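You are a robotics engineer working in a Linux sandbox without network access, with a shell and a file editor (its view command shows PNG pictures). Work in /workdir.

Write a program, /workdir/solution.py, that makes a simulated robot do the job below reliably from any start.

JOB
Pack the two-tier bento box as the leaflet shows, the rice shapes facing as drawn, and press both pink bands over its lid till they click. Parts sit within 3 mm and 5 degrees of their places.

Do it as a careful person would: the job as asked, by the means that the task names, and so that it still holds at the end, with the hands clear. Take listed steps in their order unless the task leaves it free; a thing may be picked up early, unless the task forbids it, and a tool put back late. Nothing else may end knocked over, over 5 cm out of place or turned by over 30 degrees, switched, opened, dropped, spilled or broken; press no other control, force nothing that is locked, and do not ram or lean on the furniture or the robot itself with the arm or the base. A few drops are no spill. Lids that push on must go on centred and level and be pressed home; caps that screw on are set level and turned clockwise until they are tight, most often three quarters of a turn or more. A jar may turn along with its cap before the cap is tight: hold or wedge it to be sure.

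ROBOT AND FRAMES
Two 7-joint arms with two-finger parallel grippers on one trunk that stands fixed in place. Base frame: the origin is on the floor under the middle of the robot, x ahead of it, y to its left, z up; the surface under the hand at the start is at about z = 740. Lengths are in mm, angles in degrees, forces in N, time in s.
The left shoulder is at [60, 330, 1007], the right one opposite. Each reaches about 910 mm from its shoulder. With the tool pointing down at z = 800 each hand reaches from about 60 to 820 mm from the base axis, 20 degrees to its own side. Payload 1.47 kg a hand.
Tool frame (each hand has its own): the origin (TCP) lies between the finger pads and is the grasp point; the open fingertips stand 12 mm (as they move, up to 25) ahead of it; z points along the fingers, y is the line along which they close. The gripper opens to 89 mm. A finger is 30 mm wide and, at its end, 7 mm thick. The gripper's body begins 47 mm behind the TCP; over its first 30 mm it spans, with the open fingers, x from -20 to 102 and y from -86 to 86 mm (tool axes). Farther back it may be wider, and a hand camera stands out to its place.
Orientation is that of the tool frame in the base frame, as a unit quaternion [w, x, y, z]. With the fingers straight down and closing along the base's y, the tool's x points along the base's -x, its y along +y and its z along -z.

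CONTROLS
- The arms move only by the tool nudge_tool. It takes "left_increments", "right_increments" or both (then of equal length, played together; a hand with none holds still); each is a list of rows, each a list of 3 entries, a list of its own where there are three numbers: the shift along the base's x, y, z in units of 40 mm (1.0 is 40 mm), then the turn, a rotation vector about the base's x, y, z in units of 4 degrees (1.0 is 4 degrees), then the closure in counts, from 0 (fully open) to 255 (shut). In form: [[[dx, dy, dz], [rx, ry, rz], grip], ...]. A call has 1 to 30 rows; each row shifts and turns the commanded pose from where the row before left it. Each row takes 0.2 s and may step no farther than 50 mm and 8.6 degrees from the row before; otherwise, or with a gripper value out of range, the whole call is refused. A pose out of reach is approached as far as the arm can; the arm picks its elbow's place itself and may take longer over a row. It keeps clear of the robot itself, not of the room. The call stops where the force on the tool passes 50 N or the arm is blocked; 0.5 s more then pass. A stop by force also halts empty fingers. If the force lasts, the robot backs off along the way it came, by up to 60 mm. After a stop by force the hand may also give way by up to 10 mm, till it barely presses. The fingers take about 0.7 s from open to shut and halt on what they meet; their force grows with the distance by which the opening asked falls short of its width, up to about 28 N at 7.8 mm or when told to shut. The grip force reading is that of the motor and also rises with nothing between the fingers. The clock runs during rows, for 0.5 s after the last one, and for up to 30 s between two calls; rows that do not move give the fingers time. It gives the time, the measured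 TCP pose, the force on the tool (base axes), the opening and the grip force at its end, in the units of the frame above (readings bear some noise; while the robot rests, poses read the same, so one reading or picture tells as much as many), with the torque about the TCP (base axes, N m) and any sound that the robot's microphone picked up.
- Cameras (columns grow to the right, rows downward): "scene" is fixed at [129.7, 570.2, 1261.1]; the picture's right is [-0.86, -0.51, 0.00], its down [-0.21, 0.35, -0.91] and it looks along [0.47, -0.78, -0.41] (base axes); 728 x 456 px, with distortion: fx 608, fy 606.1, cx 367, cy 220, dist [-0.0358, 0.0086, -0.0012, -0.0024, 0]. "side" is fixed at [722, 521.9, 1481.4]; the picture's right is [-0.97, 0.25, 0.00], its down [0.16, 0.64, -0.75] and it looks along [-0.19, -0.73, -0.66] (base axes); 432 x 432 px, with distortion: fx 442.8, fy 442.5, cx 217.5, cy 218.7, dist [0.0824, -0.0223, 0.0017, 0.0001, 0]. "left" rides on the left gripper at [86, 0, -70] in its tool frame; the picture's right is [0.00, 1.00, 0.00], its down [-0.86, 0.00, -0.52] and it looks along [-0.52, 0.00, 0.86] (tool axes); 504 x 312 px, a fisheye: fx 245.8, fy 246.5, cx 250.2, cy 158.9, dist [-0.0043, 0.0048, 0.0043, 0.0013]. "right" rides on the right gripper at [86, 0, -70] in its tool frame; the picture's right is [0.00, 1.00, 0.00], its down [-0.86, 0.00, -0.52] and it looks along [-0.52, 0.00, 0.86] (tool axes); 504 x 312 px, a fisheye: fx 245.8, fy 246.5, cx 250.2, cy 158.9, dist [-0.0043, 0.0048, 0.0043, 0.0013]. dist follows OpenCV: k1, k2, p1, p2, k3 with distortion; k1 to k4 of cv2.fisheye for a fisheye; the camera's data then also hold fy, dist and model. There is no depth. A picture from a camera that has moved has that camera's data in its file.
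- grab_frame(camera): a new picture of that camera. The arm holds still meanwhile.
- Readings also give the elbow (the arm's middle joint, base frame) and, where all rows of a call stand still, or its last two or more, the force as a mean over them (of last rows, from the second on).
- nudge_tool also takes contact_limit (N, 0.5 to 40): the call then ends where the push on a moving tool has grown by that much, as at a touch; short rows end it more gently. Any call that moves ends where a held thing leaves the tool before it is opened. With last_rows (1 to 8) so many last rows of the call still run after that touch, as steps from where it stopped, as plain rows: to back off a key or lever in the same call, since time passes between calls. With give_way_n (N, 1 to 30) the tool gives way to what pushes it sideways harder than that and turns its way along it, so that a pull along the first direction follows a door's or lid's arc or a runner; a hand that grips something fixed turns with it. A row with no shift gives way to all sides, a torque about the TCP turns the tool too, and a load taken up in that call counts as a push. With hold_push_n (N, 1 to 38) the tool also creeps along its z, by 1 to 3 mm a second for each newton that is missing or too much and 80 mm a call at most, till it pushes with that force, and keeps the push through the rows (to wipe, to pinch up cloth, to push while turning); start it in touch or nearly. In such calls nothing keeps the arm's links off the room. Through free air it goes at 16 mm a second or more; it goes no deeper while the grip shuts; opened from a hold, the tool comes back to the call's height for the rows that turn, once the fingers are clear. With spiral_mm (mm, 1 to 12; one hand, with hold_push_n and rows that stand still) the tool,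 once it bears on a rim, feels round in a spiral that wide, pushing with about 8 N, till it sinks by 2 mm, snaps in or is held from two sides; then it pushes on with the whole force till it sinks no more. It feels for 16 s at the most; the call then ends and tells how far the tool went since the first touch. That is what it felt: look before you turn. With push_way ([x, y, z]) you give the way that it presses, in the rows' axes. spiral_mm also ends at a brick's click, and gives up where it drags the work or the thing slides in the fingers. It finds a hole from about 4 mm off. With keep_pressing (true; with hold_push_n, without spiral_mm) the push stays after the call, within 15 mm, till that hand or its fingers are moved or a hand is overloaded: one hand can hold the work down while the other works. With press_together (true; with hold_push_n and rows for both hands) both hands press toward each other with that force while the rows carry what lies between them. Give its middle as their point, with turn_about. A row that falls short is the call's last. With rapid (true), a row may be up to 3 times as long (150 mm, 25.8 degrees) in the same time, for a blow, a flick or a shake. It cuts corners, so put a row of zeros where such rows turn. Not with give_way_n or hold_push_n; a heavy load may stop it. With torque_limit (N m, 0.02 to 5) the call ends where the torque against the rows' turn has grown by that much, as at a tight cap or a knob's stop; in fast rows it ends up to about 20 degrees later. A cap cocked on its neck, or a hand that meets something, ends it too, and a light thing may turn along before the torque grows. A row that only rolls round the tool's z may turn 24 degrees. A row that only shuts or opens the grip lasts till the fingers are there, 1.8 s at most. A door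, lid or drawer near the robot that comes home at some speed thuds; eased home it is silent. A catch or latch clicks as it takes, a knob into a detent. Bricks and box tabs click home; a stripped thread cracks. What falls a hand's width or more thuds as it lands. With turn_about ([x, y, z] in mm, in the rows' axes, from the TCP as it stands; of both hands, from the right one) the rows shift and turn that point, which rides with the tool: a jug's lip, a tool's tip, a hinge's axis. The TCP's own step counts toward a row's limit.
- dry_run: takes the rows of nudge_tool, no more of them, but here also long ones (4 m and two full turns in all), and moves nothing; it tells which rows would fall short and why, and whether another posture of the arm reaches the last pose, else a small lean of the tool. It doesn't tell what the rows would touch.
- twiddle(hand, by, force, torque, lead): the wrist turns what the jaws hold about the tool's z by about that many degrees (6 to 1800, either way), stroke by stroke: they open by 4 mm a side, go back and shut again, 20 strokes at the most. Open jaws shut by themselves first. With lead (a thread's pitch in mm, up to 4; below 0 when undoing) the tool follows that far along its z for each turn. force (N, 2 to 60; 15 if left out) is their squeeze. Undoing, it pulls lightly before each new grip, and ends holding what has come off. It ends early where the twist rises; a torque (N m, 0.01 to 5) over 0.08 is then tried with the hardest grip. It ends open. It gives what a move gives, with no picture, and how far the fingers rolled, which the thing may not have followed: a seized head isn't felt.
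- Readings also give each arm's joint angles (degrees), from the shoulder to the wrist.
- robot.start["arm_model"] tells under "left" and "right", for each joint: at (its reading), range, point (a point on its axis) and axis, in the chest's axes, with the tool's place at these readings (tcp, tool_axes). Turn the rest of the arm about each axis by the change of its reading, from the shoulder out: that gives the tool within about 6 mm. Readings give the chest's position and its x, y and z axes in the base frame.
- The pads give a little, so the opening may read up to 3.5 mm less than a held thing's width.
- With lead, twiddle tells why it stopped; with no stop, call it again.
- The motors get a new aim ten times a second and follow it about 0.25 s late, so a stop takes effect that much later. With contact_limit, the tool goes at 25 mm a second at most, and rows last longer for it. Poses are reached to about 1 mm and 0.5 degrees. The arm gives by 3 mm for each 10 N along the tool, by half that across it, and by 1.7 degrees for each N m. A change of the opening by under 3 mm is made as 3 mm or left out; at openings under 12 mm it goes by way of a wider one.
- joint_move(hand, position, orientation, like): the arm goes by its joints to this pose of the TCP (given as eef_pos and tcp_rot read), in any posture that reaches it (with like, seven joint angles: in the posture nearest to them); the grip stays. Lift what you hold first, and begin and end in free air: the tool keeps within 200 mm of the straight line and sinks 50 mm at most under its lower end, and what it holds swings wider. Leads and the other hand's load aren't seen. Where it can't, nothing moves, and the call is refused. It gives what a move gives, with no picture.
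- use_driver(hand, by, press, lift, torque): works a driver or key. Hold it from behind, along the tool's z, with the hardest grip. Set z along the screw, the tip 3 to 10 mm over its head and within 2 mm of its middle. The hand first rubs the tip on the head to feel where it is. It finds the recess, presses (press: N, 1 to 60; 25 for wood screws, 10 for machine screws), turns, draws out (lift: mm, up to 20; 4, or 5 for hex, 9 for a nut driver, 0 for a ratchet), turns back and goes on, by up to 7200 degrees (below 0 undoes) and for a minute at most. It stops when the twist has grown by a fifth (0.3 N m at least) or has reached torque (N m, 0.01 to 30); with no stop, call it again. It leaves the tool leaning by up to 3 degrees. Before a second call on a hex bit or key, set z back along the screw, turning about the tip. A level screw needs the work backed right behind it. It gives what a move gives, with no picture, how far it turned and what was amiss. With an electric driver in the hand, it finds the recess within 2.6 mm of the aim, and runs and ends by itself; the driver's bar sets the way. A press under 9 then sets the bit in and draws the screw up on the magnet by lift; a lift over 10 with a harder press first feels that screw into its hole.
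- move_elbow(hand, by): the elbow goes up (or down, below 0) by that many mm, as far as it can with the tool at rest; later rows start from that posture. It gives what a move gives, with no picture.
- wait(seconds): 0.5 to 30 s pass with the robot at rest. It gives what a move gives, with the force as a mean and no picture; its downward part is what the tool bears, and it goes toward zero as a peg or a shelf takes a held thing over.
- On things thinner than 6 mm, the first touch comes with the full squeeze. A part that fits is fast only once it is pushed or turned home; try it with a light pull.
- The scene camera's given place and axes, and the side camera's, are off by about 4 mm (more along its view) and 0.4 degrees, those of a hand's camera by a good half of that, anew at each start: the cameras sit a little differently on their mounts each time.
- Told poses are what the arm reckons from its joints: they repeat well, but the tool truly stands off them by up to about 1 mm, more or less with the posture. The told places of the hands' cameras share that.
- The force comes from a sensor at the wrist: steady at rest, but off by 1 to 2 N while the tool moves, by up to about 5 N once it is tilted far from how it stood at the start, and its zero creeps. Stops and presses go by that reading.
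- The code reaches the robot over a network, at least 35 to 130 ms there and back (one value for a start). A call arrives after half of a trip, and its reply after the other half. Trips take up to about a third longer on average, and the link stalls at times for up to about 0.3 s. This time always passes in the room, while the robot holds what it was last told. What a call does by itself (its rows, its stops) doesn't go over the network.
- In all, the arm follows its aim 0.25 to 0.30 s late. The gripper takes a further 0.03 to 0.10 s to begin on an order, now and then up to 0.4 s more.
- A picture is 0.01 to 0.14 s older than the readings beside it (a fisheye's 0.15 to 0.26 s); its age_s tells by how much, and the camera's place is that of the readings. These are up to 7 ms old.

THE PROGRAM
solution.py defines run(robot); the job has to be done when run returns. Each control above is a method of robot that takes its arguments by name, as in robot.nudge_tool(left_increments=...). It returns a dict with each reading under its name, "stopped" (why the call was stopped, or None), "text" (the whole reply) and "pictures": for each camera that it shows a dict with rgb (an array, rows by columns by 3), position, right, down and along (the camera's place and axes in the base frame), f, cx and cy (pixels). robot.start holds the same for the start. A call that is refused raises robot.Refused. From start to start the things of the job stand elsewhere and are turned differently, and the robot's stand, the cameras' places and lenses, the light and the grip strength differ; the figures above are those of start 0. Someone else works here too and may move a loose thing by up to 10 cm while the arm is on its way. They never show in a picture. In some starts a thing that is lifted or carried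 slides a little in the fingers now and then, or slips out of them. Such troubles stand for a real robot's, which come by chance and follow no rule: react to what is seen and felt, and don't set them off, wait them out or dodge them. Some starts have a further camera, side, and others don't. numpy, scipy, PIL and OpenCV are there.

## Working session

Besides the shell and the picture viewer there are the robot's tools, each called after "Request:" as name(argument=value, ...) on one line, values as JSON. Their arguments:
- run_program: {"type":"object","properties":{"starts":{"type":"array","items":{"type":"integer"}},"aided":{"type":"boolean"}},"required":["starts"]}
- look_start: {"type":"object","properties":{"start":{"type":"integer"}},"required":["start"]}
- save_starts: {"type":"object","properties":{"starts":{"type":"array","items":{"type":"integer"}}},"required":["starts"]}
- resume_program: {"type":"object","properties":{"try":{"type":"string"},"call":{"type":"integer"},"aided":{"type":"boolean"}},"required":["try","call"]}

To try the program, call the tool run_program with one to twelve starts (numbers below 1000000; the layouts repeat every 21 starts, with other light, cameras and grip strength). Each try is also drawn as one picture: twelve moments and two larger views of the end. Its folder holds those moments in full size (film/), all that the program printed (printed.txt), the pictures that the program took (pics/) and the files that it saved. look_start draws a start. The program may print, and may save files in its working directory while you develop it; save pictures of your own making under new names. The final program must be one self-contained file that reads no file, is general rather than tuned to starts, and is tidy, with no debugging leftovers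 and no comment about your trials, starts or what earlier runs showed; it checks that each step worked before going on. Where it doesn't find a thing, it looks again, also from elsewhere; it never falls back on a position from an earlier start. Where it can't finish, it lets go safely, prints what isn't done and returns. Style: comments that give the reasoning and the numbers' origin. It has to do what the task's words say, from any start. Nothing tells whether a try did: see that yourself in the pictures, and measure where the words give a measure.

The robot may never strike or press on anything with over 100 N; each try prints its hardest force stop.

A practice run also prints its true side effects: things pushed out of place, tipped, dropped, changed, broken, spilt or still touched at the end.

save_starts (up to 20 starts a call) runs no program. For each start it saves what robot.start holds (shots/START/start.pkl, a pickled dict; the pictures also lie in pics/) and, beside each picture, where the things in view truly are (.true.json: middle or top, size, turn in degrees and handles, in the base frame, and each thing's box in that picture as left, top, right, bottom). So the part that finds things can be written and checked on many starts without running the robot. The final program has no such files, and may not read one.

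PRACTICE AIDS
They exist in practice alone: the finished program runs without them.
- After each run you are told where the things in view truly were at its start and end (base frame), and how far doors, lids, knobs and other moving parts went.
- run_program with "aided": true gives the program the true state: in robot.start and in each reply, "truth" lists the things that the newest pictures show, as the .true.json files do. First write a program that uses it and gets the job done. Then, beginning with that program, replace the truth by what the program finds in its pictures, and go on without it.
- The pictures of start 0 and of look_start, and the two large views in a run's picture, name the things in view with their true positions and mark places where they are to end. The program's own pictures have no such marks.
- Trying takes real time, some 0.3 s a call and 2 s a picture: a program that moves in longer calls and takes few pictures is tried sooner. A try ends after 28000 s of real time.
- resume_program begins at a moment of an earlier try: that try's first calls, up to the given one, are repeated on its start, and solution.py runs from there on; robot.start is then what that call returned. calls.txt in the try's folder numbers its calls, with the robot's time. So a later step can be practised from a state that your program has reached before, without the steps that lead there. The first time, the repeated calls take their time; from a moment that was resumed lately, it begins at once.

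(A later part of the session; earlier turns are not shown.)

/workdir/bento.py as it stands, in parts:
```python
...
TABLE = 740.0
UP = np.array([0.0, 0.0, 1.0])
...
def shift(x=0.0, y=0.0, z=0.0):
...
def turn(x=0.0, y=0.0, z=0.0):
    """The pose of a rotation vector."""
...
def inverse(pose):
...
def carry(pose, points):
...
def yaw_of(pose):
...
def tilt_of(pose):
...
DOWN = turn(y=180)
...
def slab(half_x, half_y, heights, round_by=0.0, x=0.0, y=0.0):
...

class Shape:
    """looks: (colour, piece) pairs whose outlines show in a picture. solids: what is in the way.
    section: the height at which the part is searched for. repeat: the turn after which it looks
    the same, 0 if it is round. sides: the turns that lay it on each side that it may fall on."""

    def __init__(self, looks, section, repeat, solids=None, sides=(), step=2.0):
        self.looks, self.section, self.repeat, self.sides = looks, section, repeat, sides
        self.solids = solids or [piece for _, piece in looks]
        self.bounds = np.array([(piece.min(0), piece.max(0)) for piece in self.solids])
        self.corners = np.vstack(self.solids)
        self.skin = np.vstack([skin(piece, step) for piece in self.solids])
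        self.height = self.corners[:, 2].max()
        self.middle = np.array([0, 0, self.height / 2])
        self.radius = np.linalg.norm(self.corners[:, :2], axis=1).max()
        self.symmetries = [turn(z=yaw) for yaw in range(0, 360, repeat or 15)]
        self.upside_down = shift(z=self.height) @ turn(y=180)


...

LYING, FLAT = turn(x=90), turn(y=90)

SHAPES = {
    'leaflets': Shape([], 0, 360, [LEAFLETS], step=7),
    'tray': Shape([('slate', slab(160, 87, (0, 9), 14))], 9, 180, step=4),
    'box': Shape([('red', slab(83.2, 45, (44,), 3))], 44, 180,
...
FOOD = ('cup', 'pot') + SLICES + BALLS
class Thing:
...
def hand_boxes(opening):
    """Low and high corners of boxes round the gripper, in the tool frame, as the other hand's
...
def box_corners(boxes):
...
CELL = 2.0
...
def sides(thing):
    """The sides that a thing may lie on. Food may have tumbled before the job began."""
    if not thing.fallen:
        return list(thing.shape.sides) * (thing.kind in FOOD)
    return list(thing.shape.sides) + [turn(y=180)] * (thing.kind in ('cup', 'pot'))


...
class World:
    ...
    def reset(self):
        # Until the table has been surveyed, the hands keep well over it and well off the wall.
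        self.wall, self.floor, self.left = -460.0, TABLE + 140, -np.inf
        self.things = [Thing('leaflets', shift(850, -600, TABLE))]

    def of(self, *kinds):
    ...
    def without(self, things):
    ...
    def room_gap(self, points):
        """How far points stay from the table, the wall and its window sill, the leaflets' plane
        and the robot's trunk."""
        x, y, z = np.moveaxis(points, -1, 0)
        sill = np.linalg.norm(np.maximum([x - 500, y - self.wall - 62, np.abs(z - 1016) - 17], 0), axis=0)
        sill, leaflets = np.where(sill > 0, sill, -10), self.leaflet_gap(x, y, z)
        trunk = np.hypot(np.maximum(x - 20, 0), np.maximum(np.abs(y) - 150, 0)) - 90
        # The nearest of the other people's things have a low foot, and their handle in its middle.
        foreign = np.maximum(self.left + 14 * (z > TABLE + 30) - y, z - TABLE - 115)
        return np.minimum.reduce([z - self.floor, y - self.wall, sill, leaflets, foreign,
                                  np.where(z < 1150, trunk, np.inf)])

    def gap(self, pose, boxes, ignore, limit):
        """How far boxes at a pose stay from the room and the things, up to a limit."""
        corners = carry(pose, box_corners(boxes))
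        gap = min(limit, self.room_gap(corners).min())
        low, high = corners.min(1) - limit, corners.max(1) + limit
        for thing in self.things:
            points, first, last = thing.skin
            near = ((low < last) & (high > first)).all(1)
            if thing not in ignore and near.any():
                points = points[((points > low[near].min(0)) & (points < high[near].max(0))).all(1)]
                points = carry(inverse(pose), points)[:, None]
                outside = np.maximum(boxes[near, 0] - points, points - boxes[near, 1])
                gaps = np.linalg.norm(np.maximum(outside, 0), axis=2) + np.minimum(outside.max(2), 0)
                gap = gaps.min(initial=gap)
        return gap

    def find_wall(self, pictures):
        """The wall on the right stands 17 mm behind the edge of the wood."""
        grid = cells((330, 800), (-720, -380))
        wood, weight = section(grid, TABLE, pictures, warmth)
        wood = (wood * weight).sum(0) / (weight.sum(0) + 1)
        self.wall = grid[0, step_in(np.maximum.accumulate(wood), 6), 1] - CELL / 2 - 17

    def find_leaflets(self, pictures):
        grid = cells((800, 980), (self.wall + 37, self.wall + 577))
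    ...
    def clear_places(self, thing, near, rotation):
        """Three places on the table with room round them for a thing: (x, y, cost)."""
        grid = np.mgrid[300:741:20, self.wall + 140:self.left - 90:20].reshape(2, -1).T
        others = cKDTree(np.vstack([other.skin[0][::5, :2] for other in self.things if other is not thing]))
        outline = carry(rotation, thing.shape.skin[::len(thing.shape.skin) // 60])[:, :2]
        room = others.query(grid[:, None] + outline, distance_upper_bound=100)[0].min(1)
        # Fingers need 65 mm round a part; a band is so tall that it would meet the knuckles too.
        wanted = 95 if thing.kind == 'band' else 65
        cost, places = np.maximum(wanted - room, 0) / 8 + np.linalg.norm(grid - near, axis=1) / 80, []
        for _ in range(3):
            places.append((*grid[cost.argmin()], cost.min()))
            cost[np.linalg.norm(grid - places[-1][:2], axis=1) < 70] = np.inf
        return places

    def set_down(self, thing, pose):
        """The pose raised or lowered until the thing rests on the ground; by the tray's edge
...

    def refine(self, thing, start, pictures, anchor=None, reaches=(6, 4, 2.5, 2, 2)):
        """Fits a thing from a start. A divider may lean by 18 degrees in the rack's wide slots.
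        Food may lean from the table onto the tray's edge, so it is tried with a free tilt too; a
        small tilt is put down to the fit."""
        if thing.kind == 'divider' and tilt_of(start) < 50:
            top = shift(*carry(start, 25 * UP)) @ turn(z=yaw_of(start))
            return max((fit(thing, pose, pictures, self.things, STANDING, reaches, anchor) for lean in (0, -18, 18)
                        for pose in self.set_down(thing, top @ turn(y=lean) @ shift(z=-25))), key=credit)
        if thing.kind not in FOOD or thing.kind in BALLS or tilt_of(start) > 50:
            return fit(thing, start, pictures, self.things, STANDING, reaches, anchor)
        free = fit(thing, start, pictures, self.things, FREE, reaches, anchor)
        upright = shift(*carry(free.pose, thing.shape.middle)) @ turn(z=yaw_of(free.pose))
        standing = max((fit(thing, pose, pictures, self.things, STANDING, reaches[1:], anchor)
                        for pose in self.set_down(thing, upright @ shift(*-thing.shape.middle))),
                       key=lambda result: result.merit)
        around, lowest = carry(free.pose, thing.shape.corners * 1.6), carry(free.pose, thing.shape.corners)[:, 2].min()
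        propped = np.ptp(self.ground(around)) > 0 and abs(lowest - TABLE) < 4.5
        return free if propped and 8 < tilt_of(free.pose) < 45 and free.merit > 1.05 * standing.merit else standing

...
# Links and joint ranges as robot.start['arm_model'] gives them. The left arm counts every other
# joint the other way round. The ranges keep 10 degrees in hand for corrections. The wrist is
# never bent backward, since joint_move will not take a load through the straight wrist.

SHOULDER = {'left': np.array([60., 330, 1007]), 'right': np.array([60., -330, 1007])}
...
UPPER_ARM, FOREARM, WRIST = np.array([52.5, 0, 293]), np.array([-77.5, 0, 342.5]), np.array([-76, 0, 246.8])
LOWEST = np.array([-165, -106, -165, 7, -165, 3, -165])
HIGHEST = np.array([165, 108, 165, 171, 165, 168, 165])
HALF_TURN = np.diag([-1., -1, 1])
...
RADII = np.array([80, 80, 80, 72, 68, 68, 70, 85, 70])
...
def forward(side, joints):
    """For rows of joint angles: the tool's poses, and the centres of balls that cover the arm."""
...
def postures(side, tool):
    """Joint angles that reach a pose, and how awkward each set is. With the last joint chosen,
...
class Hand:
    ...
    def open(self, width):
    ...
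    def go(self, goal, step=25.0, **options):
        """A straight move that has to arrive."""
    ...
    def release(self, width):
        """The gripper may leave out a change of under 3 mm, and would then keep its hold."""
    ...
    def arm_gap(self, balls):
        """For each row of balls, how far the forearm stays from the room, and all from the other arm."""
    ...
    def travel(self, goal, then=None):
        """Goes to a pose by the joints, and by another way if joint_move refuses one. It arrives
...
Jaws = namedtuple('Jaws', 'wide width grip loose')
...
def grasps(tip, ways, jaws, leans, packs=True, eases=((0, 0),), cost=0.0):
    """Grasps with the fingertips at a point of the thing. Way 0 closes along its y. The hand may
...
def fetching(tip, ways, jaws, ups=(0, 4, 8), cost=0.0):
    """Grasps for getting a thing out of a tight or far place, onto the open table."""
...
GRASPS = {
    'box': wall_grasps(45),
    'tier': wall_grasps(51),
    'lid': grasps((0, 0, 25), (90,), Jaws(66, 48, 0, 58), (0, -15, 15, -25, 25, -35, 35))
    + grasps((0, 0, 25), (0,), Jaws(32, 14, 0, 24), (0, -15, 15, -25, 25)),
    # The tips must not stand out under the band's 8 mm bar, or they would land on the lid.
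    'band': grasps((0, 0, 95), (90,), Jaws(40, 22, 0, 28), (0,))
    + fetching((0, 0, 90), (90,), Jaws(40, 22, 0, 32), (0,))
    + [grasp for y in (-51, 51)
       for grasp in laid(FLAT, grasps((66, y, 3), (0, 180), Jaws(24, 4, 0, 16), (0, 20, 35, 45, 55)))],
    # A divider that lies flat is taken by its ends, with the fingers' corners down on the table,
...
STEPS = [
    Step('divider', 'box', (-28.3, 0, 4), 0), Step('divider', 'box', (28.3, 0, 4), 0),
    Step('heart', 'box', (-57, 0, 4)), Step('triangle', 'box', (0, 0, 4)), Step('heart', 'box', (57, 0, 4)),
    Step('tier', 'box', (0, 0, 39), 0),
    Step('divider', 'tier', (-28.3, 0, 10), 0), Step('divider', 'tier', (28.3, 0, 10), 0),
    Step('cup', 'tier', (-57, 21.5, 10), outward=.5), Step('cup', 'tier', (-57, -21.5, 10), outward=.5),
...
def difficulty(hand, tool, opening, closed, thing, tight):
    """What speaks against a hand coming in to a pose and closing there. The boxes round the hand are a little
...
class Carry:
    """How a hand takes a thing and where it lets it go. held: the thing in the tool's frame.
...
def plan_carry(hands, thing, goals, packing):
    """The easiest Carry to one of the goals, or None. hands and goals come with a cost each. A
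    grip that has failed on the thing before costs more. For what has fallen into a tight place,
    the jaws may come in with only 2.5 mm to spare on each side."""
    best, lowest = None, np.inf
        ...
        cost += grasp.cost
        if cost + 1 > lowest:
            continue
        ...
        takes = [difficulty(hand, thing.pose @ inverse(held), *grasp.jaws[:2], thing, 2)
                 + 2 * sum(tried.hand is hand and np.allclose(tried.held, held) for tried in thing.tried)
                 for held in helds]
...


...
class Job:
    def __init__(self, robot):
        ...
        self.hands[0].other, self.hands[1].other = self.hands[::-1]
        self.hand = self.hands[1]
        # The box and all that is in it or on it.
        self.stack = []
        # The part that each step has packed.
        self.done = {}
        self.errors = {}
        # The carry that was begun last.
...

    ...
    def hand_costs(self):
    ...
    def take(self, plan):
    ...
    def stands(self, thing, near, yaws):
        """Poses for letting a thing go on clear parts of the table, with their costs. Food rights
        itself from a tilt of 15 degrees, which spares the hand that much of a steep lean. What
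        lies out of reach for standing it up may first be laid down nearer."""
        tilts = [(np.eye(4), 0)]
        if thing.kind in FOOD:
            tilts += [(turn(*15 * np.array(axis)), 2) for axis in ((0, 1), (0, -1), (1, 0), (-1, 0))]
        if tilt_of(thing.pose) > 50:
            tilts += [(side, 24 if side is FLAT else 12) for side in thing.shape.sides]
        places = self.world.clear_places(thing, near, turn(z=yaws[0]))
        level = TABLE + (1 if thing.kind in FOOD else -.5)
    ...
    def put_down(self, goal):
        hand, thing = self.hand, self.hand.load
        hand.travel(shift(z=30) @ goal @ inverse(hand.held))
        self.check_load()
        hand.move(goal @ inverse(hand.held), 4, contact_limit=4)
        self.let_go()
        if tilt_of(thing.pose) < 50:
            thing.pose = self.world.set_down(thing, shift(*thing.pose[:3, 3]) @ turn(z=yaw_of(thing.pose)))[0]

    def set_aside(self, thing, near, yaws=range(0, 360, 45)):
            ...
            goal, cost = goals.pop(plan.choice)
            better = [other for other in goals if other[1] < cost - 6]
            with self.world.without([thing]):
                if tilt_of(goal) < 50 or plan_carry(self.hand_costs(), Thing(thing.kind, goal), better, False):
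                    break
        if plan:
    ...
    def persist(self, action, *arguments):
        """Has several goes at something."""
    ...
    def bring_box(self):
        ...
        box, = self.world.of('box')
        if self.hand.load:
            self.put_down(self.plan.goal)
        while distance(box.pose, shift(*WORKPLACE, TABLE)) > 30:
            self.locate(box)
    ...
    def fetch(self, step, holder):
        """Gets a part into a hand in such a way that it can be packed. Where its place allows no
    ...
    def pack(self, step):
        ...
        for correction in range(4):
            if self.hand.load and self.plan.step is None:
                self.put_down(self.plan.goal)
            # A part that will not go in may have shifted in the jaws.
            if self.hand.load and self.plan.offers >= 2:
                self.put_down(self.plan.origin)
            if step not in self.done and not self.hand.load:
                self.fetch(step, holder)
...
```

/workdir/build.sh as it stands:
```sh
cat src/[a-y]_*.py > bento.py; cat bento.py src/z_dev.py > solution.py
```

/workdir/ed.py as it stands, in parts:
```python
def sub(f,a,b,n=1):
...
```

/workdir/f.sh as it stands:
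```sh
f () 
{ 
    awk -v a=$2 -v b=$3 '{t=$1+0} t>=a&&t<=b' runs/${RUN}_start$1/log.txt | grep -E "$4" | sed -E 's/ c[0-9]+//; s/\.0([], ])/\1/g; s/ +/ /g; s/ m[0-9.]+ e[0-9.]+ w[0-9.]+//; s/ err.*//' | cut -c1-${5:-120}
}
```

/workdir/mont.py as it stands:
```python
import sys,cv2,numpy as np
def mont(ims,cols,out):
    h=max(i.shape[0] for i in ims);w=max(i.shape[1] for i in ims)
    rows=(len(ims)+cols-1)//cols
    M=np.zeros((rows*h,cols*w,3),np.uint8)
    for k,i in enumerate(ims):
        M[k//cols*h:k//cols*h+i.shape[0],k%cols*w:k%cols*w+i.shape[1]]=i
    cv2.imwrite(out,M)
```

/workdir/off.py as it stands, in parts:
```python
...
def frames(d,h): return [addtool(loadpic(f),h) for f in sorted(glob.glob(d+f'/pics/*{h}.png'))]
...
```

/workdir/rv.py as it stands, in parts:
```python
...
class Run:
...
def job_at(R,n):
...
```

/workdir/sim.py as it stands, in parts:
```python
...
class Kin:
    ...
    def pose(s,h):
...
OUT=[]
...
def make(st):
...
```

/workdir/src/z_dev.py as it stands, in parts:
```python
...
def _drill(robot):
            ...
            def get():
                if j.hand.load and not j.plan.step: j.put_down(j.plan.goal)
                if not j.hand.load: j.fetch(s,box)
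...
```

```bash
cd /workdir; sh build.sh; cat > t17.py <<'E'
from rv import *
R=Run('039_27')
for n,at in ((74,(303.1,-338.7,791.1)),(84,(303.2,-343.6,810.4)),(104,(301,-344.6,817.2))):
    j=job_at(R,n);h=j.hand
    print(n,h.side,h.joints,h.tool[:3,3],h.tool[:3,2],h.tool[:3,0])
    t,b=forward(h.side,h.joints)
    print(np.c_[b[0],j.world.room_gap(b[0])-RADII])
    tool=h.tool.copy();tool[:3,3]=at
    q,c=postures(h.side,tool);k=np.abs(q-h.joints).max(1).argmin();print(q[k],c[k],q[c.argmin()],c.min())
    for kk in k,c.argmin():
        t,b=forward(h.side,q[kk]);print(b[0][5],j.world.room_gap(b[0])-RADII)
E
OMP_NUM_THREADS=1 python t17.py; ls runs/039_start27/film; RUN=038; . ./f.sh; f 31 225 260 "." 200
```

```text
74 right [-40.5 -34.8  30.6 168.4  40.4  54.2  47. ] [ 300.5 -338.9  830.3] [ 0.   0.3 -1. ] [ 0.  -1.  -0.3]
[[ -21.6 -225.2 1273.4  192.8]
 [  31.3 -251.  1235.1  167. ]
 [  78.8 -282.4 1195.2  135.6]
 [ 126.3 -313.9 1155.3  100.8]
 [ 173.8 -345.4 1115.4   54.5]
 [ 226.7 -371.2 1077.1   10.4]
 [ 299.3 -383.8  994.5  -17.6]
 [ 299.9 -391.6  909.4   15. ]
 [ 300.1 -346.9  859.4   49.4]]
[-45.1 -24.8  39.  169.2  47.2  43.6  42. ] 1.598794140285948 [-15.8 -20.8   6.1 171.   30.2  36.1  54. ] 0.9390470850354259
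[ 233.  -365.  1039.4] [172.  151.3 125.5  49.4  39.3   3.3  -1.6  21.6  10. ]
[ 226.1 -379.7 1035.4] [108.3  98.1  81.6  64.   17.8 -11.6  -1.6  21.6  10. ]
84 right [-48.2 -36.2  37.5 167.6  44.   56.6  43.4] [ 300.2 -344.8  828.9] [ 0.   0.3 -1. ] [-0.  -1.  -0.3]
[[  -9.1 -204.8 1268.   213.2]
 [  42.2 -234.9 1230.7  183.1]
 [  87.7 -270.3 1192.   147.7]
 [ 133.2 -305.7 1153.2  105.3]
 [ 178.6 -341.1 1114.5   57.1]
 [ 229.9 -371.2 1077.1   10.4]
 [ 299.7 -389.   993.1  -22.6]
 [ 299.9 -397.3  908.1   13.9]
 [ 300.2 -352.7  857.9   47.9]]
[-49.2 -31.2  40.6 168.   46.5  51.2  42. ] 1.8584572001835016 [-14.  -25.5   1.5 170.3  23.9  40.9  58.5] 0.8608787795086233
[ 233.8 -368.7 1059. ] [199.4 172.5 140.4  39.4  48.8   4.1 -16.1  17.   29.4]
[ 225.1 -389.1 1053.5] [108.4  96.4  77.9  67.4  21.6 -16.8 -16.1  17.   29.4]
104 right [-46.  -34.9  35.2 167.5  42.2  55.5  44.5] [ 300.9 -344.9  828.7] [ 0.   0.3 -1. ] [ 0.  -1.  -0.3]
[[ -10.2 -213.7 1271.8  204.3]
 [  41.4 -242.3 1233.8  175.7]
 [  87.3 -276.3 1194.2  141.7]
 [ 133.2 -310.3 1154.7  102.9]
 [ 179.1 -344.3 1115.1   55.1]
 [ 230.8 -372.9 1077.     8.9]
 [ 301.2 -389.   993.2  -22.6]
 [ 301.2 -397.2  908.1   13.8]
 [ 301.1 -352.7  857.9   47.9]]
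[-46.5 -32.3  36.8 168.1  43.9  52.4  43.5] 1.8269503663065019 [-13.  -27.5  -0.6 170.3  21.5  42.9  60. ] 0.854530223459658
[ 231.3 -371.7 1065.5] [197.4 170.4 138.   38.3  49.6   4.1 -19.7  16.   36.2]
[ 223.2 -392.3 1060. ] [107.4  95.1  76.1  65.   23.3 -16.7 -19.7  16.   36.2]
00_0s.png
01_48s.png
02_150s.png
03_235s.png
04_389s.png
05_829s.png
06_1050s.png
07_1462s.png
08_1798s.png
09_2232s.png
10_3106s.png
11_3284s.png
230s p30 stack 341.4,-15.4,740 y-90.2 t0 | true [343, -16, 763] y-90 t0
230s p30 load 39.7 3.7 | true [344, -30, 816] y-90 t0
236s p30 release 341.3,41.7,745.2 y-90.2 t0.2 [ 0. 0.2 -0.5] 3.4
245s p31 stack 342,-15.3,740 y-90.3 t0 | true [343, -16, 762] y-90 t0
246s p31 .. joint_move stopped (right hand): the arm was blocked; the commanded pose is now the measured one [([343.7, -14.5, 824.4], [0, 0.2, -0.1])]
246s p31 SETBACK the right arm stopped on its way (stopped (right hand): the
247s p31 .. wait stopped (right hand): the arm was blocked; the commanded pose is now the measured one []
248s p31 == heart (-57, 0, 4)
250s p32 stack 341.7,-15.5,740 y-90.3 t0 | true [343, -16, 762] y-90 t0
256s p33 stack 341.6,-16.4,740 y-90.1 t0 | true [343, -16, 762] y-90 t0
256s p33 RESULT heart [1.7 0.8] 0.1,-1.7,0 y-0.8 t0 true [ 0. -1.1] y-1 t0 z744.0
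256s p33 == triangle (0, 0, 4)
```

```bash
cd /workdir; cat > t17.py <<'E'
from rv import *
R=Run('038_31')
for n in (31,32,33):
    j=job_at(R,n);h=j.hand
    print(n,h.side,h.joints,h.tool[:3,3],h.tool[:3,2],h.tool[:3,0])
    t,b=forward(h.side,h.joints)
    print(j.world.room_gap(b[0])-RADII, b[0][[0,5]], h.arm_gap(b))
E
OMP_NUM_THREADS=1 python t17.py; sed -n 168,178p runs/038_start31/calls.txt
```

```text
31 right [132.9  -2.9 -86.9 148.5  36.1  20.2 -77.3] [341.7 -13.8 824.4] [-0.   0.4 -0.9] [0.  0.9 0.4]
[114.9 152.  178.4  33.3  64.7  95.4 162.   94.3  42.6] [[ 106.6 -303.1 1299.8]
 [ 273.4 -139.4 1040.8]] [33.3]
32 right [131.6  -2.7 -85.5 148.6  36.4  20.1 -77.2] [340.8 -13.7 824.4] [-0.   0.4 -0.9] [0.  0.9 0.4]
[115.5 152.5 178.7  32.4  63.8  94.6 161.4  94.2  42.4] [[ 105.6 -302.5 1299.9]
 [ 272.6 -139.3 1040.7]] [32.4]
33 right [  39.8   27.5    2.5  103.5   14.2   65.5 -145.6] [395.5  41.4 824.2] [-0.4  0.  -0.9] [-0.9 -0.   0.4]
[206.1 239.3 253.  161.2 215.  214.7 149.8  93.6  41.9] [[ 198.2 -211.9 1242.7]
 [ 438.5  -22.1 1071.7]] [161.2]
168 242.6 s joint_move
169 244.2 s joint_move
170 245.3 s wait
171 245.4 s grab_frame
172 246.4 s joint_move
173 247.2 s wait
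174 248.1 s nudge_tool
175 249.2 s joint_move
176 250.3 s wait
177 250.4 s grab_frame
178 252.1 s joint_move
```

```bash
cd /workdir; cat > t17.py <<'E'
import pickle,glob,numpy as np
for side in 'left','right':
    Q=np.array([f['joints'] for p in glob.glob('runs/03[5-9]_start*/frames.pkl') for f in pickle.load(open(p,'rb')) if f['side']==side])
    print(side,len(Q));print(np.percentile(Q,[0,.5,2,10,50,90,98,99.5,100],axis=0).round().astype(int))
E
python t17.py; cat sim.py
```

```text
left 652
[[ -16  -28  -45   42 -121    8 -158]
 [ -13  -26  -33   51 -116   13 -152]
 [  -4  -20  -11   58  -83   21 -145]
 [  14   -9   -3   70  -24   31 -135]
 [  31   14    1  114    2   53    0]
 [  57   44    7  145   34   73  125]
 [  65   50   22  157   73   80  142]
 [  85   58   63  163  119   83  148]
 [  95   63   81  164  137   86  155]]
right 4279
[[ -86  -46  -98   38 -159    2 -166]
 [ -64  -36  -72   52 -117    3 -151]
 [ -37  -30  -39   61  -98   15 -147]
 [  -3  -18   -8   75  -59   30 -125]
 [  20    8    0  122   -1   51    8]
 [  52   43    8  154   30   70  132]
 [  67   55   36  166   79   87  151]
 [  84   61   64  169  118   98  160]
 [ 133   71   83  171  155  110  165]]
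# kinematic test of the planner on all layouts, perception replaced by the survey's poses
import sys,pickle,time,numpy as np,traceback
import bento
from bento import *
np.set_printoptions(precision=0,suppress=True,linewidth=200)
WORLDS=pickle.load(open('worlds.pkl','rb'))
class Kin:
    class Refused(Exception): pass
    def __init__(s,st):
        s.start=pickle.load(open(f'shots/{st}/start.pkl','rb'));s.r={k:v for k,v in s.start.items() if k!='pictures'};s.t=0;s.notes=[]
    def pose(s,h):
        w,*x=s.r[h+'_tcp_rot'];p=shift(*s.r[h+'_eef_pos']);p[:3,:3]=Rotation.from_quat([*x,w]).as_matrix();return p
    def put(s,h,p,like):
        J,_=postures(h,p)
        if len(J):
            D=J-like;d=np.maximum(np.abs(D[:,[1,3,4,5,6]]).max(1),np.abs(D[:,0]+D[:,2]));s.r[h+'_joint angles']=J[d.argmin()]
            if d.min()>25: s.notes.append(f'jump{d.min():.0f}:{[f.name for f in traceback.extract_stack() if f.name not in ("w","go","move")][-5:-4]}{like}{J[d.argmin()]}')
        else: s.notes.append('unreach')
        x,y,z,w=Rotation.from_matrix(p[:3,:3]).as_quat();s.r[h+'_tcp_rot']=[w,x,y,z];s.r[h+'_eef_pos']=p[:3,3]
    def nudge_tool(s,**k):
        for h in('left','right'):
            if h+'_increments' in k:
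                p=s.pose(h)
                for d,r,g in k[h+'_increments']: p=shift(*np.array(d)*40)@about(p[:3,3],turn(*np.array(r)*4))@p;s.t+=.2
                s.put(h,p,np.array(s.r[h+'_joint angles']));c,w=zip(*COUNTS[::-1]);s.r[h+'_grip_width']=float(np.interp(g,c,w))
        s.t+=.6;return dict(s.r,stopped=None,heard='snap' if 'hold_push_n' in k else None)
    def joint_move(s,hand,position,orientation,like):
        s.t+=1+np.abs(np.array(like)-s.r[hand+'_joint angles']).max()/50
        s.r[hand+'_eef_pos'],s.r[hand+'_tcp_rot'],s.r[hand+'_joint angles']=position,orientation,like;return dict(s.r,stopped=None)
    def wait(s,seconds): s.t+=seconds;return dict(s.r,stopped=None)
bento.ball_in_cup=lambda t,p:t.pose
bento.fit=lambda t,start,*a,**k:Fit(start,1,99,1,1)
World.explain=lambda s,t,*a:Fit(t.pose,1,99,1,1)
World.refine=lambda s,t,*a,**k:Fit(t.pose,1,99,1,1)
Hand.look=lambda h:View(h.lens,h.tool,h.opening,h.mount)
_g=Hand.grasp
def g(h,t,jaws,held): h.open(jaws.grip);h.opening=h.robot.r[h.side+'_grip_width']=jaws.width;h.load,h.held,h.gripped=t,held,jaws.width;h.squeeze=h.robot.r[h.side+'_grasp_force']=5
Hand.grasp=g
Job.check_load=lambda j:None
Hand.press=lambda h:True
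OUT=[]
def wrapm(c,n,f):
    o=getattr(c,n)
    def w(*a,**k): f(*a,**k);return o(*a,**k)
    setattr(c,n,w)
wrapm(Job,'take',lambda j,p:OUT.append((p.thing.kind[:4] if p.release is not None else '*'+p.thing.kind[:4].upper())+p.hand.side[0].upper()*(p.release is None)+(f'{tilt_of(p.thing.pose@inverse(p.held)@DOWN):.0f}/{tilt_of(p.goal@inverse(p.held)@DOWN):.0f}' if p.release is None else '')))
wrapm(Job,'make_room',lambda j,t,*a:OUT.append('ROOM'))
_o=Setback.__init__
def _sb(s,*a): _o(s,*a);OUT.append(f'[{a[0]}:{[f.name for f in traceback.extract_stack() if f.name!='w'][-4:-2]}]')
Setback.__init__=_sb
wrapm(Hand,"swing",lambda h,j,t:h.load and (t@h.held)[2,3]>TABLE+(135 if h.load.kind not in("box","tier","band","lid") else 99 if h.load.kind in("box","tier") else 185) and OUT.append(f"[{h.load.kind[:4]}^{(t@h.held)[2,3]-TABLE:.0f}]"))
def make(st):
    R=Kin(st);j=Job(R);W=j.world;T,W.wall,W.left=WORLDS[st];W.things=[Thing(k,p) for k,p in T];W.floor=TABLE
    D=W.of('divider')
    for d in D: d.pose[2,3]=748
    if not W.of('rack'): W.things.append(Thing('rack',shift(*np.mean([d.pose[:2,3] for d in D],0),TABLE)@turn(z=yaw_of(D[0].pose))))
    W.mark_left()
    for h in j.hands: R.joint_move(h.side,REST[h.side][:3,3],[1,0,0,0],postures(h.side,REST[h.side])[0][0]);R.put(h.side,REST[h.side],h.posture(REST[h.side])[0] if h.posture(REST[h.side]) else 0);h.read(R.r);h.aim=h.tool;h.settle()
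    R.notes=[]
    return R,j
def one(st):
    OUT.clear();R,j=make(st);t0=time.time()
    try:
        j.persist(j.bring_box)
        for s in STEPS: j.persist(j.pack,s)
        j.hand.park()
    except Setback as e: OUT.append('FAIL')
    o=[x for x in OUT if x[0] in'*[RF'];o=[x for i,x in enumerate(o) if i==0 or x!=o[i-1]]
    print(st,f'{R.t:.0f}s real{time.time()-t0:.0f} box',j.world.of('box')[0].pose[:2,3],' '.join(o),R.notes,flush=True)
if __name__=='__main__':
    from multiprocessing import Pool
    with Pool(2) as p: p.map(one,[int(a) for a in sys.argv[1:]] or range(21),1)
```

```bash
cd /workdir; cp -r src src_039; cat ed.py; cat > p16.py <<'E'
from ed import sub
sub('e','''# joint the other way round. The ranges keep 10 degrees in hand for corrections. The wrist is
# never bent backward, since joint_move will not take a load through the straight wrist.''','''# joint the other way round. The ranges keep 10 degrees in hand for corrections. The shoulder is
# not turned backward, toward the trunk, and the wrist is not bent backward, since joint_move will
# not take a load through the straight wrist.''')
sub('e','[-165, -106,','[-100, -106,')
sub('e','[165, 108,','[100, 108,')
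sub('b','''    'tray': Shape(''','''    # The window sill, with its origin on the floor at the wall.
    'sill': Shape([], 0, 360, [slab(250, 31, (999, 1033), x=250, y=31)], step=7),
    'tray': Shape(''')
sub('d','''        self.things = [Thing('leaflets', shift(850, -600, TABLE))]
''','''        self.things, self.sill = [Thing('leaflets', shift(850, -600, TABLE))], Thing('sill', shift(y=self.wall))
''')
sub('d','''        sill = np.linalg.norm(np.maximum([x - 500, y - self.wall - 62, np.abs(z - 1016) - 17], 0), axis=0)
''','''        _, low, high = self.sill.skin
        sill = np.linalg.norm(points - np.clip(points, low, high), axis=-1)
''')
sub('d','''        for thing in self.things:
            points, first, last = thing.skin
            near =''','''        for thing in self.things + [self.sill]:
            points, first, last = thing.skin
            near =''')
sub('d','''- CELL / 2 - 17
''','''- CELL / 2 - 17
        self.sill.pose = shift(y=self.wall)
''')
sub('d','''        for _ in range(3):
            places.append(''','''        # Close under a shoulder the arm is folded up too tightly to lean the hand.
        cost += sum(np.maximum(320 - np.linalg.norm(grid - at[:2], axis=1), 0) for at in SHOULDER.values()) / 10
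        for _ in range(3):
            places.append(''')
sub('d','''    def refine(self,''','''    def at_rest(self, thing, pose):
        """The pose into which a thing sinks when it is let go: onto the side that is lowest."""
        shape = thing.shape
        ways = itertools.product([np.eye(4), *shape.sides, OVER], shape.symmetries)
        side, symmetry = min(ways, key=lambda way: round(tilt_of(pose @ way[1] @ way[0].T)))
        level = turn(z=yaw_of(pose @ symmetry @ side.T)) @ side
        return self.set_down(thing, shift(*carry(pose, shape.middle)) @ level @ shift(*-shape.middle))[0]

    def refine(self,''')
sub('d',"[turn(y=180)] * (thing.kind in ('cup', 'pot'))","[OVER] * (thing.kind in ('cup', 'pot'))")
sub('b',"LYING, FLAT = turn(x=90), turn(y=90)\n\n","")
sub('b',"class Shape:","LYING, FLAT, OVER = turn(x=90), turn(y=90), turn(y=180)\n\n\nclass Shape:")
sub('b',"shift(z=self.height) @ turn(y=180)","shift(z=self.height) @ OVER")
sub('f','''grasps((66, y, 3), (0, 180), Jaws(24, 4, 0, 16), (0, 20, 35, 45, 55))''','''grasps((56, y, 3), (0, 180), Jaws(24, 4, 0, 16), (0, 20, -33, 33, 42))''')
sub('f','''    # The tips must not stand out under the band's 8 mm bar, or they would land on the lid.
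''','''    # The tips must not stand out under the band's 8 mm bar, or they would land on the lid. One
    # that lies is taken by a leg, so far from the bar that the leaning finger passes over it.
''')
sub('f','''2 * sum(tried.hand is hand and np.allclose(tried.held, held) for tried in thing.tried)''','''2 * sum(tried.hand is hand and np.abs(tried.held - held)[:3, :3].max() < .3 for tried in thing.tried)''')
sub('f','''grip that has failed on the thing before costs more.''','''grip like one that has failed before costs more.''')
sub('g','''        hand = self.hand
        hand.release(self.plan.jaws.loose)
''','''        hand = self.hand
        hand.release(self.plan.jaws.loose)
        # A finger that held a band by a leg has the bar over it.
        if self.plan.thing.kind == 'band' and tilt_of(hand.aim @ DOWN) > 30:
            hand.go(hand.aim @ shift(z=-30), 5)
''')
sub('g','''        itself from a tilt of 15 degrees, which spares the hand that much of a steep lean. What
        lies out of reach for standing it up may first be laid down nearer."""
        tilts = [(np.eye(4), 0)]
        if thing.kind in FOOD:
            tilts += [(turn(*15 * np.array(axis)), 2) for axis in ((0, 1), (0, -1), (1, 0), (-1, 0))]
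        if tilt_of(thing.pose) > 50:
            tilts += [(side, 24 if side is FLAT else 12) for side in thing.shape.sides]
''','''        itself from a tilt of 15 degrees, which spares the hand that much of a steep lean. One grasp
        turns a thing by a quarter at most, and by less in a tight or far place, so it may have to be
        laid down on the way, at a cost of 100 for each quarter turn that is left."""
        tilts = [(np.eye(4), 0)]
        if tilt_of(thing.pose) > 50:
            tilts += [(side, 100) for side in thing.shape.sides]
        if thing.kind in FOOD:
            tilts += [(turn(x=15) @ tilt, cost + 2 + cost / 50) for tilt, cost in tilts]
            tilts += [(turn(*lean), 2) for lean in ((0, 15), (0, -15), (-15, 0))]
        if tilt_of(thing.pose) > 130:
            tilts.append((OVER, 200))
''')
sub('g','''        hand, thing = self.hand, self.hand.load
        hand.travel(shift(z=30) @ goal @ inverse(hand.held))''','''        hand, thing = self.hand, self.hand.load
        self.plan.offers += 1
        hand.travel(shift(z=30) @ goal @ inverse(hand.held), then=goal @ inverse(hand.held))''')
sub('g','''        if tilt_of(thing.pose) < 50:
            thing.pose = self.world.set_down(thing, shift(*thing.pose[:3, 3]) @ turn(z=yaw_of(thing.pose)))[0]
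''','''        thing.pose = self.world.at_rest(thing, thing.pose)

    def resume_carry(self):
        """After a setback, what was being set aside goes on to its place. What has twice failed to
        get anywhere may have shifted in the jaws, so it is put back and taken otherwise."""
        plan = self.plan
        if self.hand.load and plan.offers >= 2:
            plan.thing.tried = [plan]
            self.put_down(plan.origin)
        elif self.hand.load and plan.step is None:
            self.put_down(plan.goal)
''')
sub('g','''            better = [other for other in goals if other[1] < cost - 6]
            with self.world.without([thing]):
                if tilt_of(goal) < 50 or plan_carry(self.hand_costs(), Thing(thing.kind, goal), better, False):
                    break''','''            better = [other for other in goals if other[1] < cost - 50]
            with self.world.without([thing]):
                laid_down = Thing(thing.kind, self.world.at_rest(thing, goal))
                if not better or plan_carry(self.hand_costs(), laid_down, better, False):
                    break''')
sub('g','''        if self.hand.load:
            self.put_down(self.plan.goal)
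        while''','''        self.resume_carry()
        while''')
sub('g','''            if self.hand.load and self.plan.step is None:
                self.put_down(self.plan.goal)
            # A part that will not go in may have shifted in the jaws.
            if self.hand.load and self.plan.offers >= 2:
                self.put_down(self.plan.origin)
''','''            self.resume_carry()
''')
sub('z',"if j.hand.load and not j.plan.step: j.put_down(j.plan.goal)","j.resume_carry()")
E
python p16.py && sh build.sh && cat > t18.py <<'E'
# kinematic test of standing up fallen things
from sim import *
def one(a):
    st,kind,side=a
    OUT.clear();R,j=make(st);t0=time.time()
    j.persist(j.bring_box);OUT.clear();box=j.stack[0]
    s=next(s for s in STEPS if s.kind==kind);s=s._replace(holder='box',place=(*s.place[:2],s.place[2]+{'box':0,'tier':39,'lid':84}[s.holder]))
    t=j.world.of(kind)[0];x,y,_=j.world.clear_places(t,(480,-200),np.eye(4))[0];t.fallen=True
    j.is_reversed=lambda *a:False
    t.pose=j.world.at_rest(t,shift(x,y,800)@turn(z=37*st)@(OVER if side<0 else t.shape.sides[side]))
    try: j.fetch(s,box)
    except Setback: OUT.append('FAIL')
    print(a,f'real{time.time()-t0:.0f}',*OUT,R.notes,flush=True)
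if __name__=='__main__':
    from multiprocessing import Pool
    with Pool(2) as p: p.map(one,[(st,k,s) for st in (6,3) for k,s in (('cup',-1),('cup',0),('pot',-1),('band',0),('divider',0),('heart',-1),('fish cake',-1),('roll',-1),('triangle',-1))],1)
E
OMP_NUM_THREADS=1 timeout 560 python t18.py 2>&1 | cut -c1-250
```

```text
def sub(f,a,b,n=1):
    f='src/'+{'a':'a_base','b':'b_shapes','c':'c_camera','d':'d_world','e':'e_arm','f':'f_grasps','g':'g_job','z':'z_dev'}[f]+'.py'
    s=open(f).read(); assert a in s,(f,a); open(f,'w').write(s.replace(a,b,n))
(6, 'cup', 0) real27 *CUPR20/45 cup []
(6, 'pot', -1) real44 *POTR53/30 *POTR15/52 pot ["jump39:['take'][ 84.  -8. -37. 162. -83.  57. 150.][-42. -38.  93. 164. -59.  18. 142.]", "jump60:['take'][-42. -38.  93. 164. -59.  18. 142.][-23.  23.  69. 159. -97.  72. 162.]"]
(6, 'band', 0) real5 *BANDR0/0 *BANDR33/57 band []
(6, 'divider', 0) real4 *DIVIR0/0 *DIVIR52/38 divi ['unreach', 'unreach', 'unreach']
(6, 'heart', -1) real114 *HEARR15/61 [hear^151] *HEARR38/44 hear []
(6, 'fish cake', -1) real87 *FISHL57/33 *FISHR21/60 fish []
(6, 'roll', -1) real119 *ROLLL57/33 *ROLLL15/60 roll []
(6, 'triangle', -1) real154 *TRIAR33/42 [tria^141] [tria^138] [tria^210] [tria^178] *TRIAR45/33 tria []
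```

```bash
cd /workdir; cat > p17.py <<'E'
from ed import sub
sub('f','''    for grasp, (hand, cost) in itertools.product(sorted(usable, key=lambda grasp: grasp.cost), hands):
        cost += grasp.cost
        if cost + 1 > lowest:
            continue
''','''    ups, extras = np.array([goal[2] for goal, _ in goals]), np.array([extra for _, extra in goals])
    for grasp, (hand, cost) in itertools.product(sorted(usable, key=lambda grasp: grasp.cost), hands):
        cost, choices = cost + grasp.cost, np.flatnonzero(ups @ grasp.pose[:, 2] < STEEPEST)
        if cost + extras[choices].min(initial=np.inf) + 1 >= lowest:
            continue
''')
sub('f','''        for choice, (goal, extra) in enumerate(goals):
            if cost + extra < lowest:
                tool = goal @ grasp.pose
                total = cost + extra + difficulty(hand, tool, widest, grasp.jaws.width, thing, 0 if packing else 2)
                if total < lowest:
                    best, lowest = Carry(hand, thing, grasp.jaws, held, choice, tool @ held), total
''','''        for choice in choices:
            tool, total = goals[choice][0] @ grasp.pose, cost + extras[choice]
            if total + tilt_of(tool @ DOWN) / 40 < lowest:
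                total += difficulty(hand, tool, widest, grasp.jaws.width, thing, 0 if packing else 2)
                if total < lowest:
                    best, lowest = Carry(hand, thing, grasp.jaws, held, choice, tool @ held), total
''')
sub('f','''    # A hand leaning by over 63 degrees has its wrist down among the parts.
    if tool[2, 2] > -.45:''','''    if tool[2, 2] > STEEPEST:''')
sub('f','''HOVER = 55.0
''','''HOVER = 55.0
# The fingers point down by at least this much: leaning by over 63 degrees, the wrist is among the parts.
STEEPEST = -.45
''')
sub('g','''        while plan := plan_carry(self.hand_costs(), thing, goals, False):
            # If it cannot''','''        for _ in range(4):
            if not (plan := plan_carry(self.hand_costs(), thing, goals, False)):
                return False
            # If it cannot''')
sub('g','''        if plan:
            self.take(plan)
            self.put_down(plan.goal)
        return bool(plan)
''','''        self.take(plan)
        self.put_down(plan.goal)
        return True
''')
sub('g','it has to be left where','it is best left where')
E
python p17.py; sh build.sh; OMP_NUM_THREADS=1 timeout 570 python t18.py 2>&1 | cut -c1-200
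```

```text
(6, 'cup', -1) real204 *CUPR0/0 *CUPR0/0 *CUPR0/0 *CUPR0/0 *CUPR0/0 [no hand can take the cup:['mapstar', 'one']] FAIL []
(3, 'cup', -1) real185 *CUPR0/0 *CUPR0/0 *CUPR0/0 *CUPR0/0 *CUPR0/0 [no hand can take the cup:['mapstar', 'one']] FAIL []
```

```bash
cd /workdir; OMP_NUM_THREADS=1 timeout 170 python -c "
from t18 import *
one((6,'band',0))" 2>&1 | tail -5; OMP_NUM_THREADS=1 python -c "
from bento import *
for g in GRASPS['cup'][-30:]:
    t=shift(z=20)@OVER@g.pose
    c=carry(t,box_corners(hand_boxes(g.jaws.width)));print(round(tilt_of(t@DOWN)),t[:3,3].round(),c[...,2].min().round(1),end='; ')
"
```

```text
    if cost + extras[choices].min(initial=np.inf) + 1 >= lowest:
              ~~~~~~~~~~~~~~~~~~~^^^^^^^^^^^^^^^^
    return umr_minimum(a, axis, None, out, keepdims, initial, where)
OverflowError: cannot convert float infinity to integer
0 [-0.  0. 36.] 11.5; 0 [ 6.  0. 36.] 11.5; 0 [-6.  0. 36.] 11.5; 15 [-6.  0. 35.] 7.5; 15 [-1.  0. 37.] 9.0; 15 [-12.   0.  34.] 5.9; 15 [ 6.  0. 35.] 7.5; 15 [12.  0. 34.] 5.9; 15 [ 1.  0. 37.] 9.0; 24 [-10.   0.  34.] 5.2; 24 [-4.  0. 36.] 7.6; 24 [-15.   0.  31.] 2.8; 24 [10.  0. 34.] 5.2; 24 [15.  0. 31.] 2.8; 24 [ 4.  0. 36.] 7.6; 33 [-13.   0.  32.] 3.1; 33 [-8.  0. 35.] 6.3; 33 [-18.   0.  29.] -0.2; 33 [13.  0. 32.] 3.1; 33 [18.  0. 29.] -0.2; 33 [ 8.  0. 35.] 6.3; 45 [-17.   0.  29.] -5.9; 45 [-13.   0.  33.] -1.6; 45 [-22.   0.  25.] -10.1; 45 [17.  0. 29.] 0.5; 45 [22.  0. 25.] -3.7; 45 [13.  0. 33.] 4.8; 57 [20.  0. 25.] -1.5; 57 [24.  0. 20.] -6.5; 57 [17.  0. 30.] 3.5; 
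```

```bash
cd /workdir; cat > p18.py <<'E'
from ed import sub
sub('f',"np.array([extra for _, extra in goals])","np.array([extra for _, extra in goals], float)")
sub('f',"fetching(11.5 * UP, (0,),","fetching(11.5 * UP, (90, 270),")
sub('f',"fetching(18 * UP, (0,),","fetching(18 * UP, (90, 270),")
E
python p18.py; sh build.sh; OMP_NUM_THREADS=1 timeout 570 python t18.py 2>&1 | cut -c1-200
```

```text
(6, 'cup', 0) real18 *CUPR20/45 cup []
(6, 'cup', -1) real30 *CUPR33/57 *CUPR42/33 cup []
(6, 'band', 0) real4 *BANDR0/0 *BANDR33/57 band []
(6, 'divider', 0) real4 *DIVIR0/0 *DIVIR52/38 divi ['unreach', 'unreach', 'unreach']
(6, 'pot', -1) real21 *POTR33/50 *POTR15/52 pot []
(6, 'fish cake', -1) real33 *FISHL57/33 *FISHR21/60 fish []
(6, 'roll', -1) real57 *ROLLL57/33 *ROLLL15/60 roll []
(6, 'heart', -1) real127 *HEARR15/61 [hear^151] *HEARR38/44 hear []
(3, 'cup', -1) real21 *CUPR33/57 *CUPR15/45 cup []
(3, 'cup', 0) real11 *CUPR15/45 cup []
(3, 'pot', -1) real18 *POTR33/50 *POTR15/52 pot []
(3, 'band', 0) real2 *BANDL33/57 band []
(3, 'divider', 0) real2 *DIVIR52/38 [divi^159] divi []
(6, 'triangle', -1) real114 *TRIAR33/42 [tria^141] [tria^138] [tria^210] [tria^178] *TRIAR45/33 tria []
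(3, 'fish cake', -1) real30 *FISHR57/33 [fish^135] [fish^144] *FISHR15/60 [fish^142] [fish^189] [fish^201] [fish^172] fish []
(3, 'roll', -1) real34 *ROLLR57/33 [roll^141] [roll^166] [roll^157] *ROLLR36/42 roll ['unreach']
(3, 'triangle', -1) real117 *TRIAR33/42 *TRIAR33/42 tria []
(3, 'heart', -1) real214 *HEARR33/43 *HEARR34/44 hear []
```

```bash
cd /workdir; sh build.sh; tail -2 solution.py; OMP_NUM_THREADS=1 timeout 570 python sim.py 2>&1 | cut -c1-170
```

```text
    dog.cancel();_pk.dump(_fr,open('frames.pkl','wb'))
    print(f"end {_S['t']:.0f}s calls {_S['calls']} pics {_S['n']} real {_t.time()-t0:.0f}")
1 854s real71 box [320. -40.] *BOXR0/0 *HEARR33/33 [tier^117] [cup^138] *ROLLR15/15 *ROLLR34/42 *FISHR19/9 []
0 974s real83 box [340. -40.] *BOXR0/0 *HEARR57/44 [the right arm has no free way:['set_aside', 'take']] *HEARR57/44 [hear^153] [hear^162] [hear^159] [hear^147] [divi^158
3 834s real45 box [340. -40.] *BOXR0/0 [box^137] *HEARR31/30 [hear^136] [tier^128] [tier^141] [divi^162] *TOMAR33/33 *ROLLR15/15 *ROLLR45/45 []
2 960s real87 box [340. -40.] *BOXR0/0 *HEARR33/33 *TRIAR45/45 [divi^168] [cup^142] [cup^140] [cup^142] [cup^141] *MEATR24/24 [meat^137] *TOMAR15/15 *ROLLR15/15 *FISHR22/
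4 805s real35 box [340. -40.] *BOXR0/0 [box^115] [box^147] [box^135] *HEARR18/15 [tier^101] [cup^135] [cup^143] *FISHR15/15 *POTR33/33 []
5 853s real50 box [320. -60.] *BOXR0/0 *HEARR26/45 [hear^174] [hear^216] [cup^135] [cup^145] [cup^143] *TOMAR15/15 *ROLLR33/33 *ROLLR29/42 []
6 910s real47 box [340. -40.] *BOXR0/0 [box^115] [box^147] [box^134] *HEARL0/0 [divi^159] [cup^140] [cup^136] *MEATR33/33 *TOMAR24/24 *ROLLR24/24 *FISHR15/15 []
7 825s real37 box [320. -40.] *BOXR0/0 *HEARR6/15 *HEARR28/31 [tier^152] [tier^167] *TOMAR24/24 *ROLLR15/15 *POTR24/24 []
8 896s real50 box [300. -40.] *BOXR0/0 [box^115] [box^161] [box^149] *HEARR15/24 *HEARR15/15 *CUPR20/0 [cup^137] *TOMAR24/24 *ROLLR15/15 *POTR15/15 []
10 790s real31 box [340. -20.] *BOXR0/0 [box^125] [box^99] [cup^146] [cup^141] [cup^136] *MEATR24/24 *ROLLR15/15 *FISHR15/15 []
9 927s real59 box [300.  22.] *BOXR0/0 [divi^139] *HEARR24/24 [cup^149] [cup^137] [cup^140] [cup^136] *MEATR15/15 *TOMAR15/15 *ROLLR15/15 *POTR33/33 *POTR15/52 []
12 850s real37 box [340. -40.] *BOXR0/0 [tier^138] [tier^148] [divi^146] *CUPR23/42 *TOMAR15/15 *ROLLR36/42 *POTR24/24 []
11 910s real63 box [320. -48.] *BOXR0/0 [box^115] [box^116] *HEARR24/24 [cup^162] [cup^161] [cup^147] [cup^141] *TOMAR57/42 *ROLLR33/33 [the right arm has no free way:['s
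13 813s real31 box [340. -38.] *BOXR0/0 [box^115] [box^147] [box^134] [cup^138] [cup^141] *MEATR24/24 *TOMAR33/33 *POTR15/15 []
14 1130s real138 box [340. -38.] *BOXR0/0 [box^125] [the right arm has no free way:['fetch', 'take']] *TRIAR24/24 *HEARR42/45 [the right arm has no free way:['set_aside',
16 813s real30 box [340. -18.] *BOXR0/0 *HEARR7/15 *HEARR24/24 [cup^138] [cup^164] [cup^141] [cup^143] [cup^139] [cup^141] *MEATR15/15 *POTR15/15 []
```

```bash
cd /workdir; sed -i 's/^wrapm(Hand,"swing"/0 and wrapm(Hand,"swing"/' sim.py; OMP_NUM_THREADS=1 timeout 570 python sim.py 0 11 14 15 17 18 19 20 2>&1 | sed "s/the right arm has no free way/NFW/g" | cut -c1-420
```

```text
11 910s real65 box [320. -48.] *BOXR0/0 *HEARR24/24 *TOMAR57/42 *ROLLR33/33 [NFW:['set_aside', 'take']] *ROLLR45/45 *ROLLR33/33 *FISHR37/42 *POTR33/33 ["jump38:['let_go'][  16.   -9.   -7.  163. -136.    9.  -36.][   8.  -21.   -5.  169. -105.    4.  -74.]"]
0 974s real78 box [340. -40.] *BOXR0/0 *HEARR57/44 [NFW:['set_aside', 'take']] *HEARR57/44 ROOM *BANDR0/0 ROOM *BANDR0/0 *MEATR57/57 *TOMAR33/33 *ROLLR24/24 *FISHR57/57 *POTR33/33 ["jump53:['take'][ -94.  -33.   93.  166. -153.   28. -152.][  67.   20.  -72.  167. -148.   40. -165.]", "jump49:['take'][  76.   21.  -81.  167. -148.   37. -165.][ -76.  -28.   69.  168. -151.   24. -165.]"]
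14 1130s real152 box [340. -38.] *BOXR0/0 [NFW:['fetch', 'take']] *TRIAR24/24 *HEARR42/45 [NFW:['set_aside', 'take']] *HEARR42/33 [NFW:['set_aside', 'take']] *HEARR42/45 [NFW:['set_aside', 'take']] *HEARR44/57 *CUPR28/0 ROOM *FISHR45/45 ROOM *ROLLR24/24 ROOM *ROLLR24/24 *MEATR57/57 *TOMAR57/57 *FISHR15/15 *POTR24/24 []
17 841s real52 box [340. -20.] *BOXR0/0 *HEARR33/33 *TOMAR24/24 *ROLLR57/57 *ROLLR15/15 *FISHR27/30 []
18 801s real36 box [340. -38.] *BOXR0/0 *TOMAR24/24 *ROLLR57/42 *FISHR24/24 []
19 803s real27 box [300. 102.] *BOXR0/0 *MEATR33/33 *TOMAR15/15 *ROLLR24/24 []
20 826s real36 box [340. -38.] *BOXR0/0 *HEARR0/0 *HEARR29/33 *ROLLR15/15 *FISHR18/0 *POTR33/33 []
```

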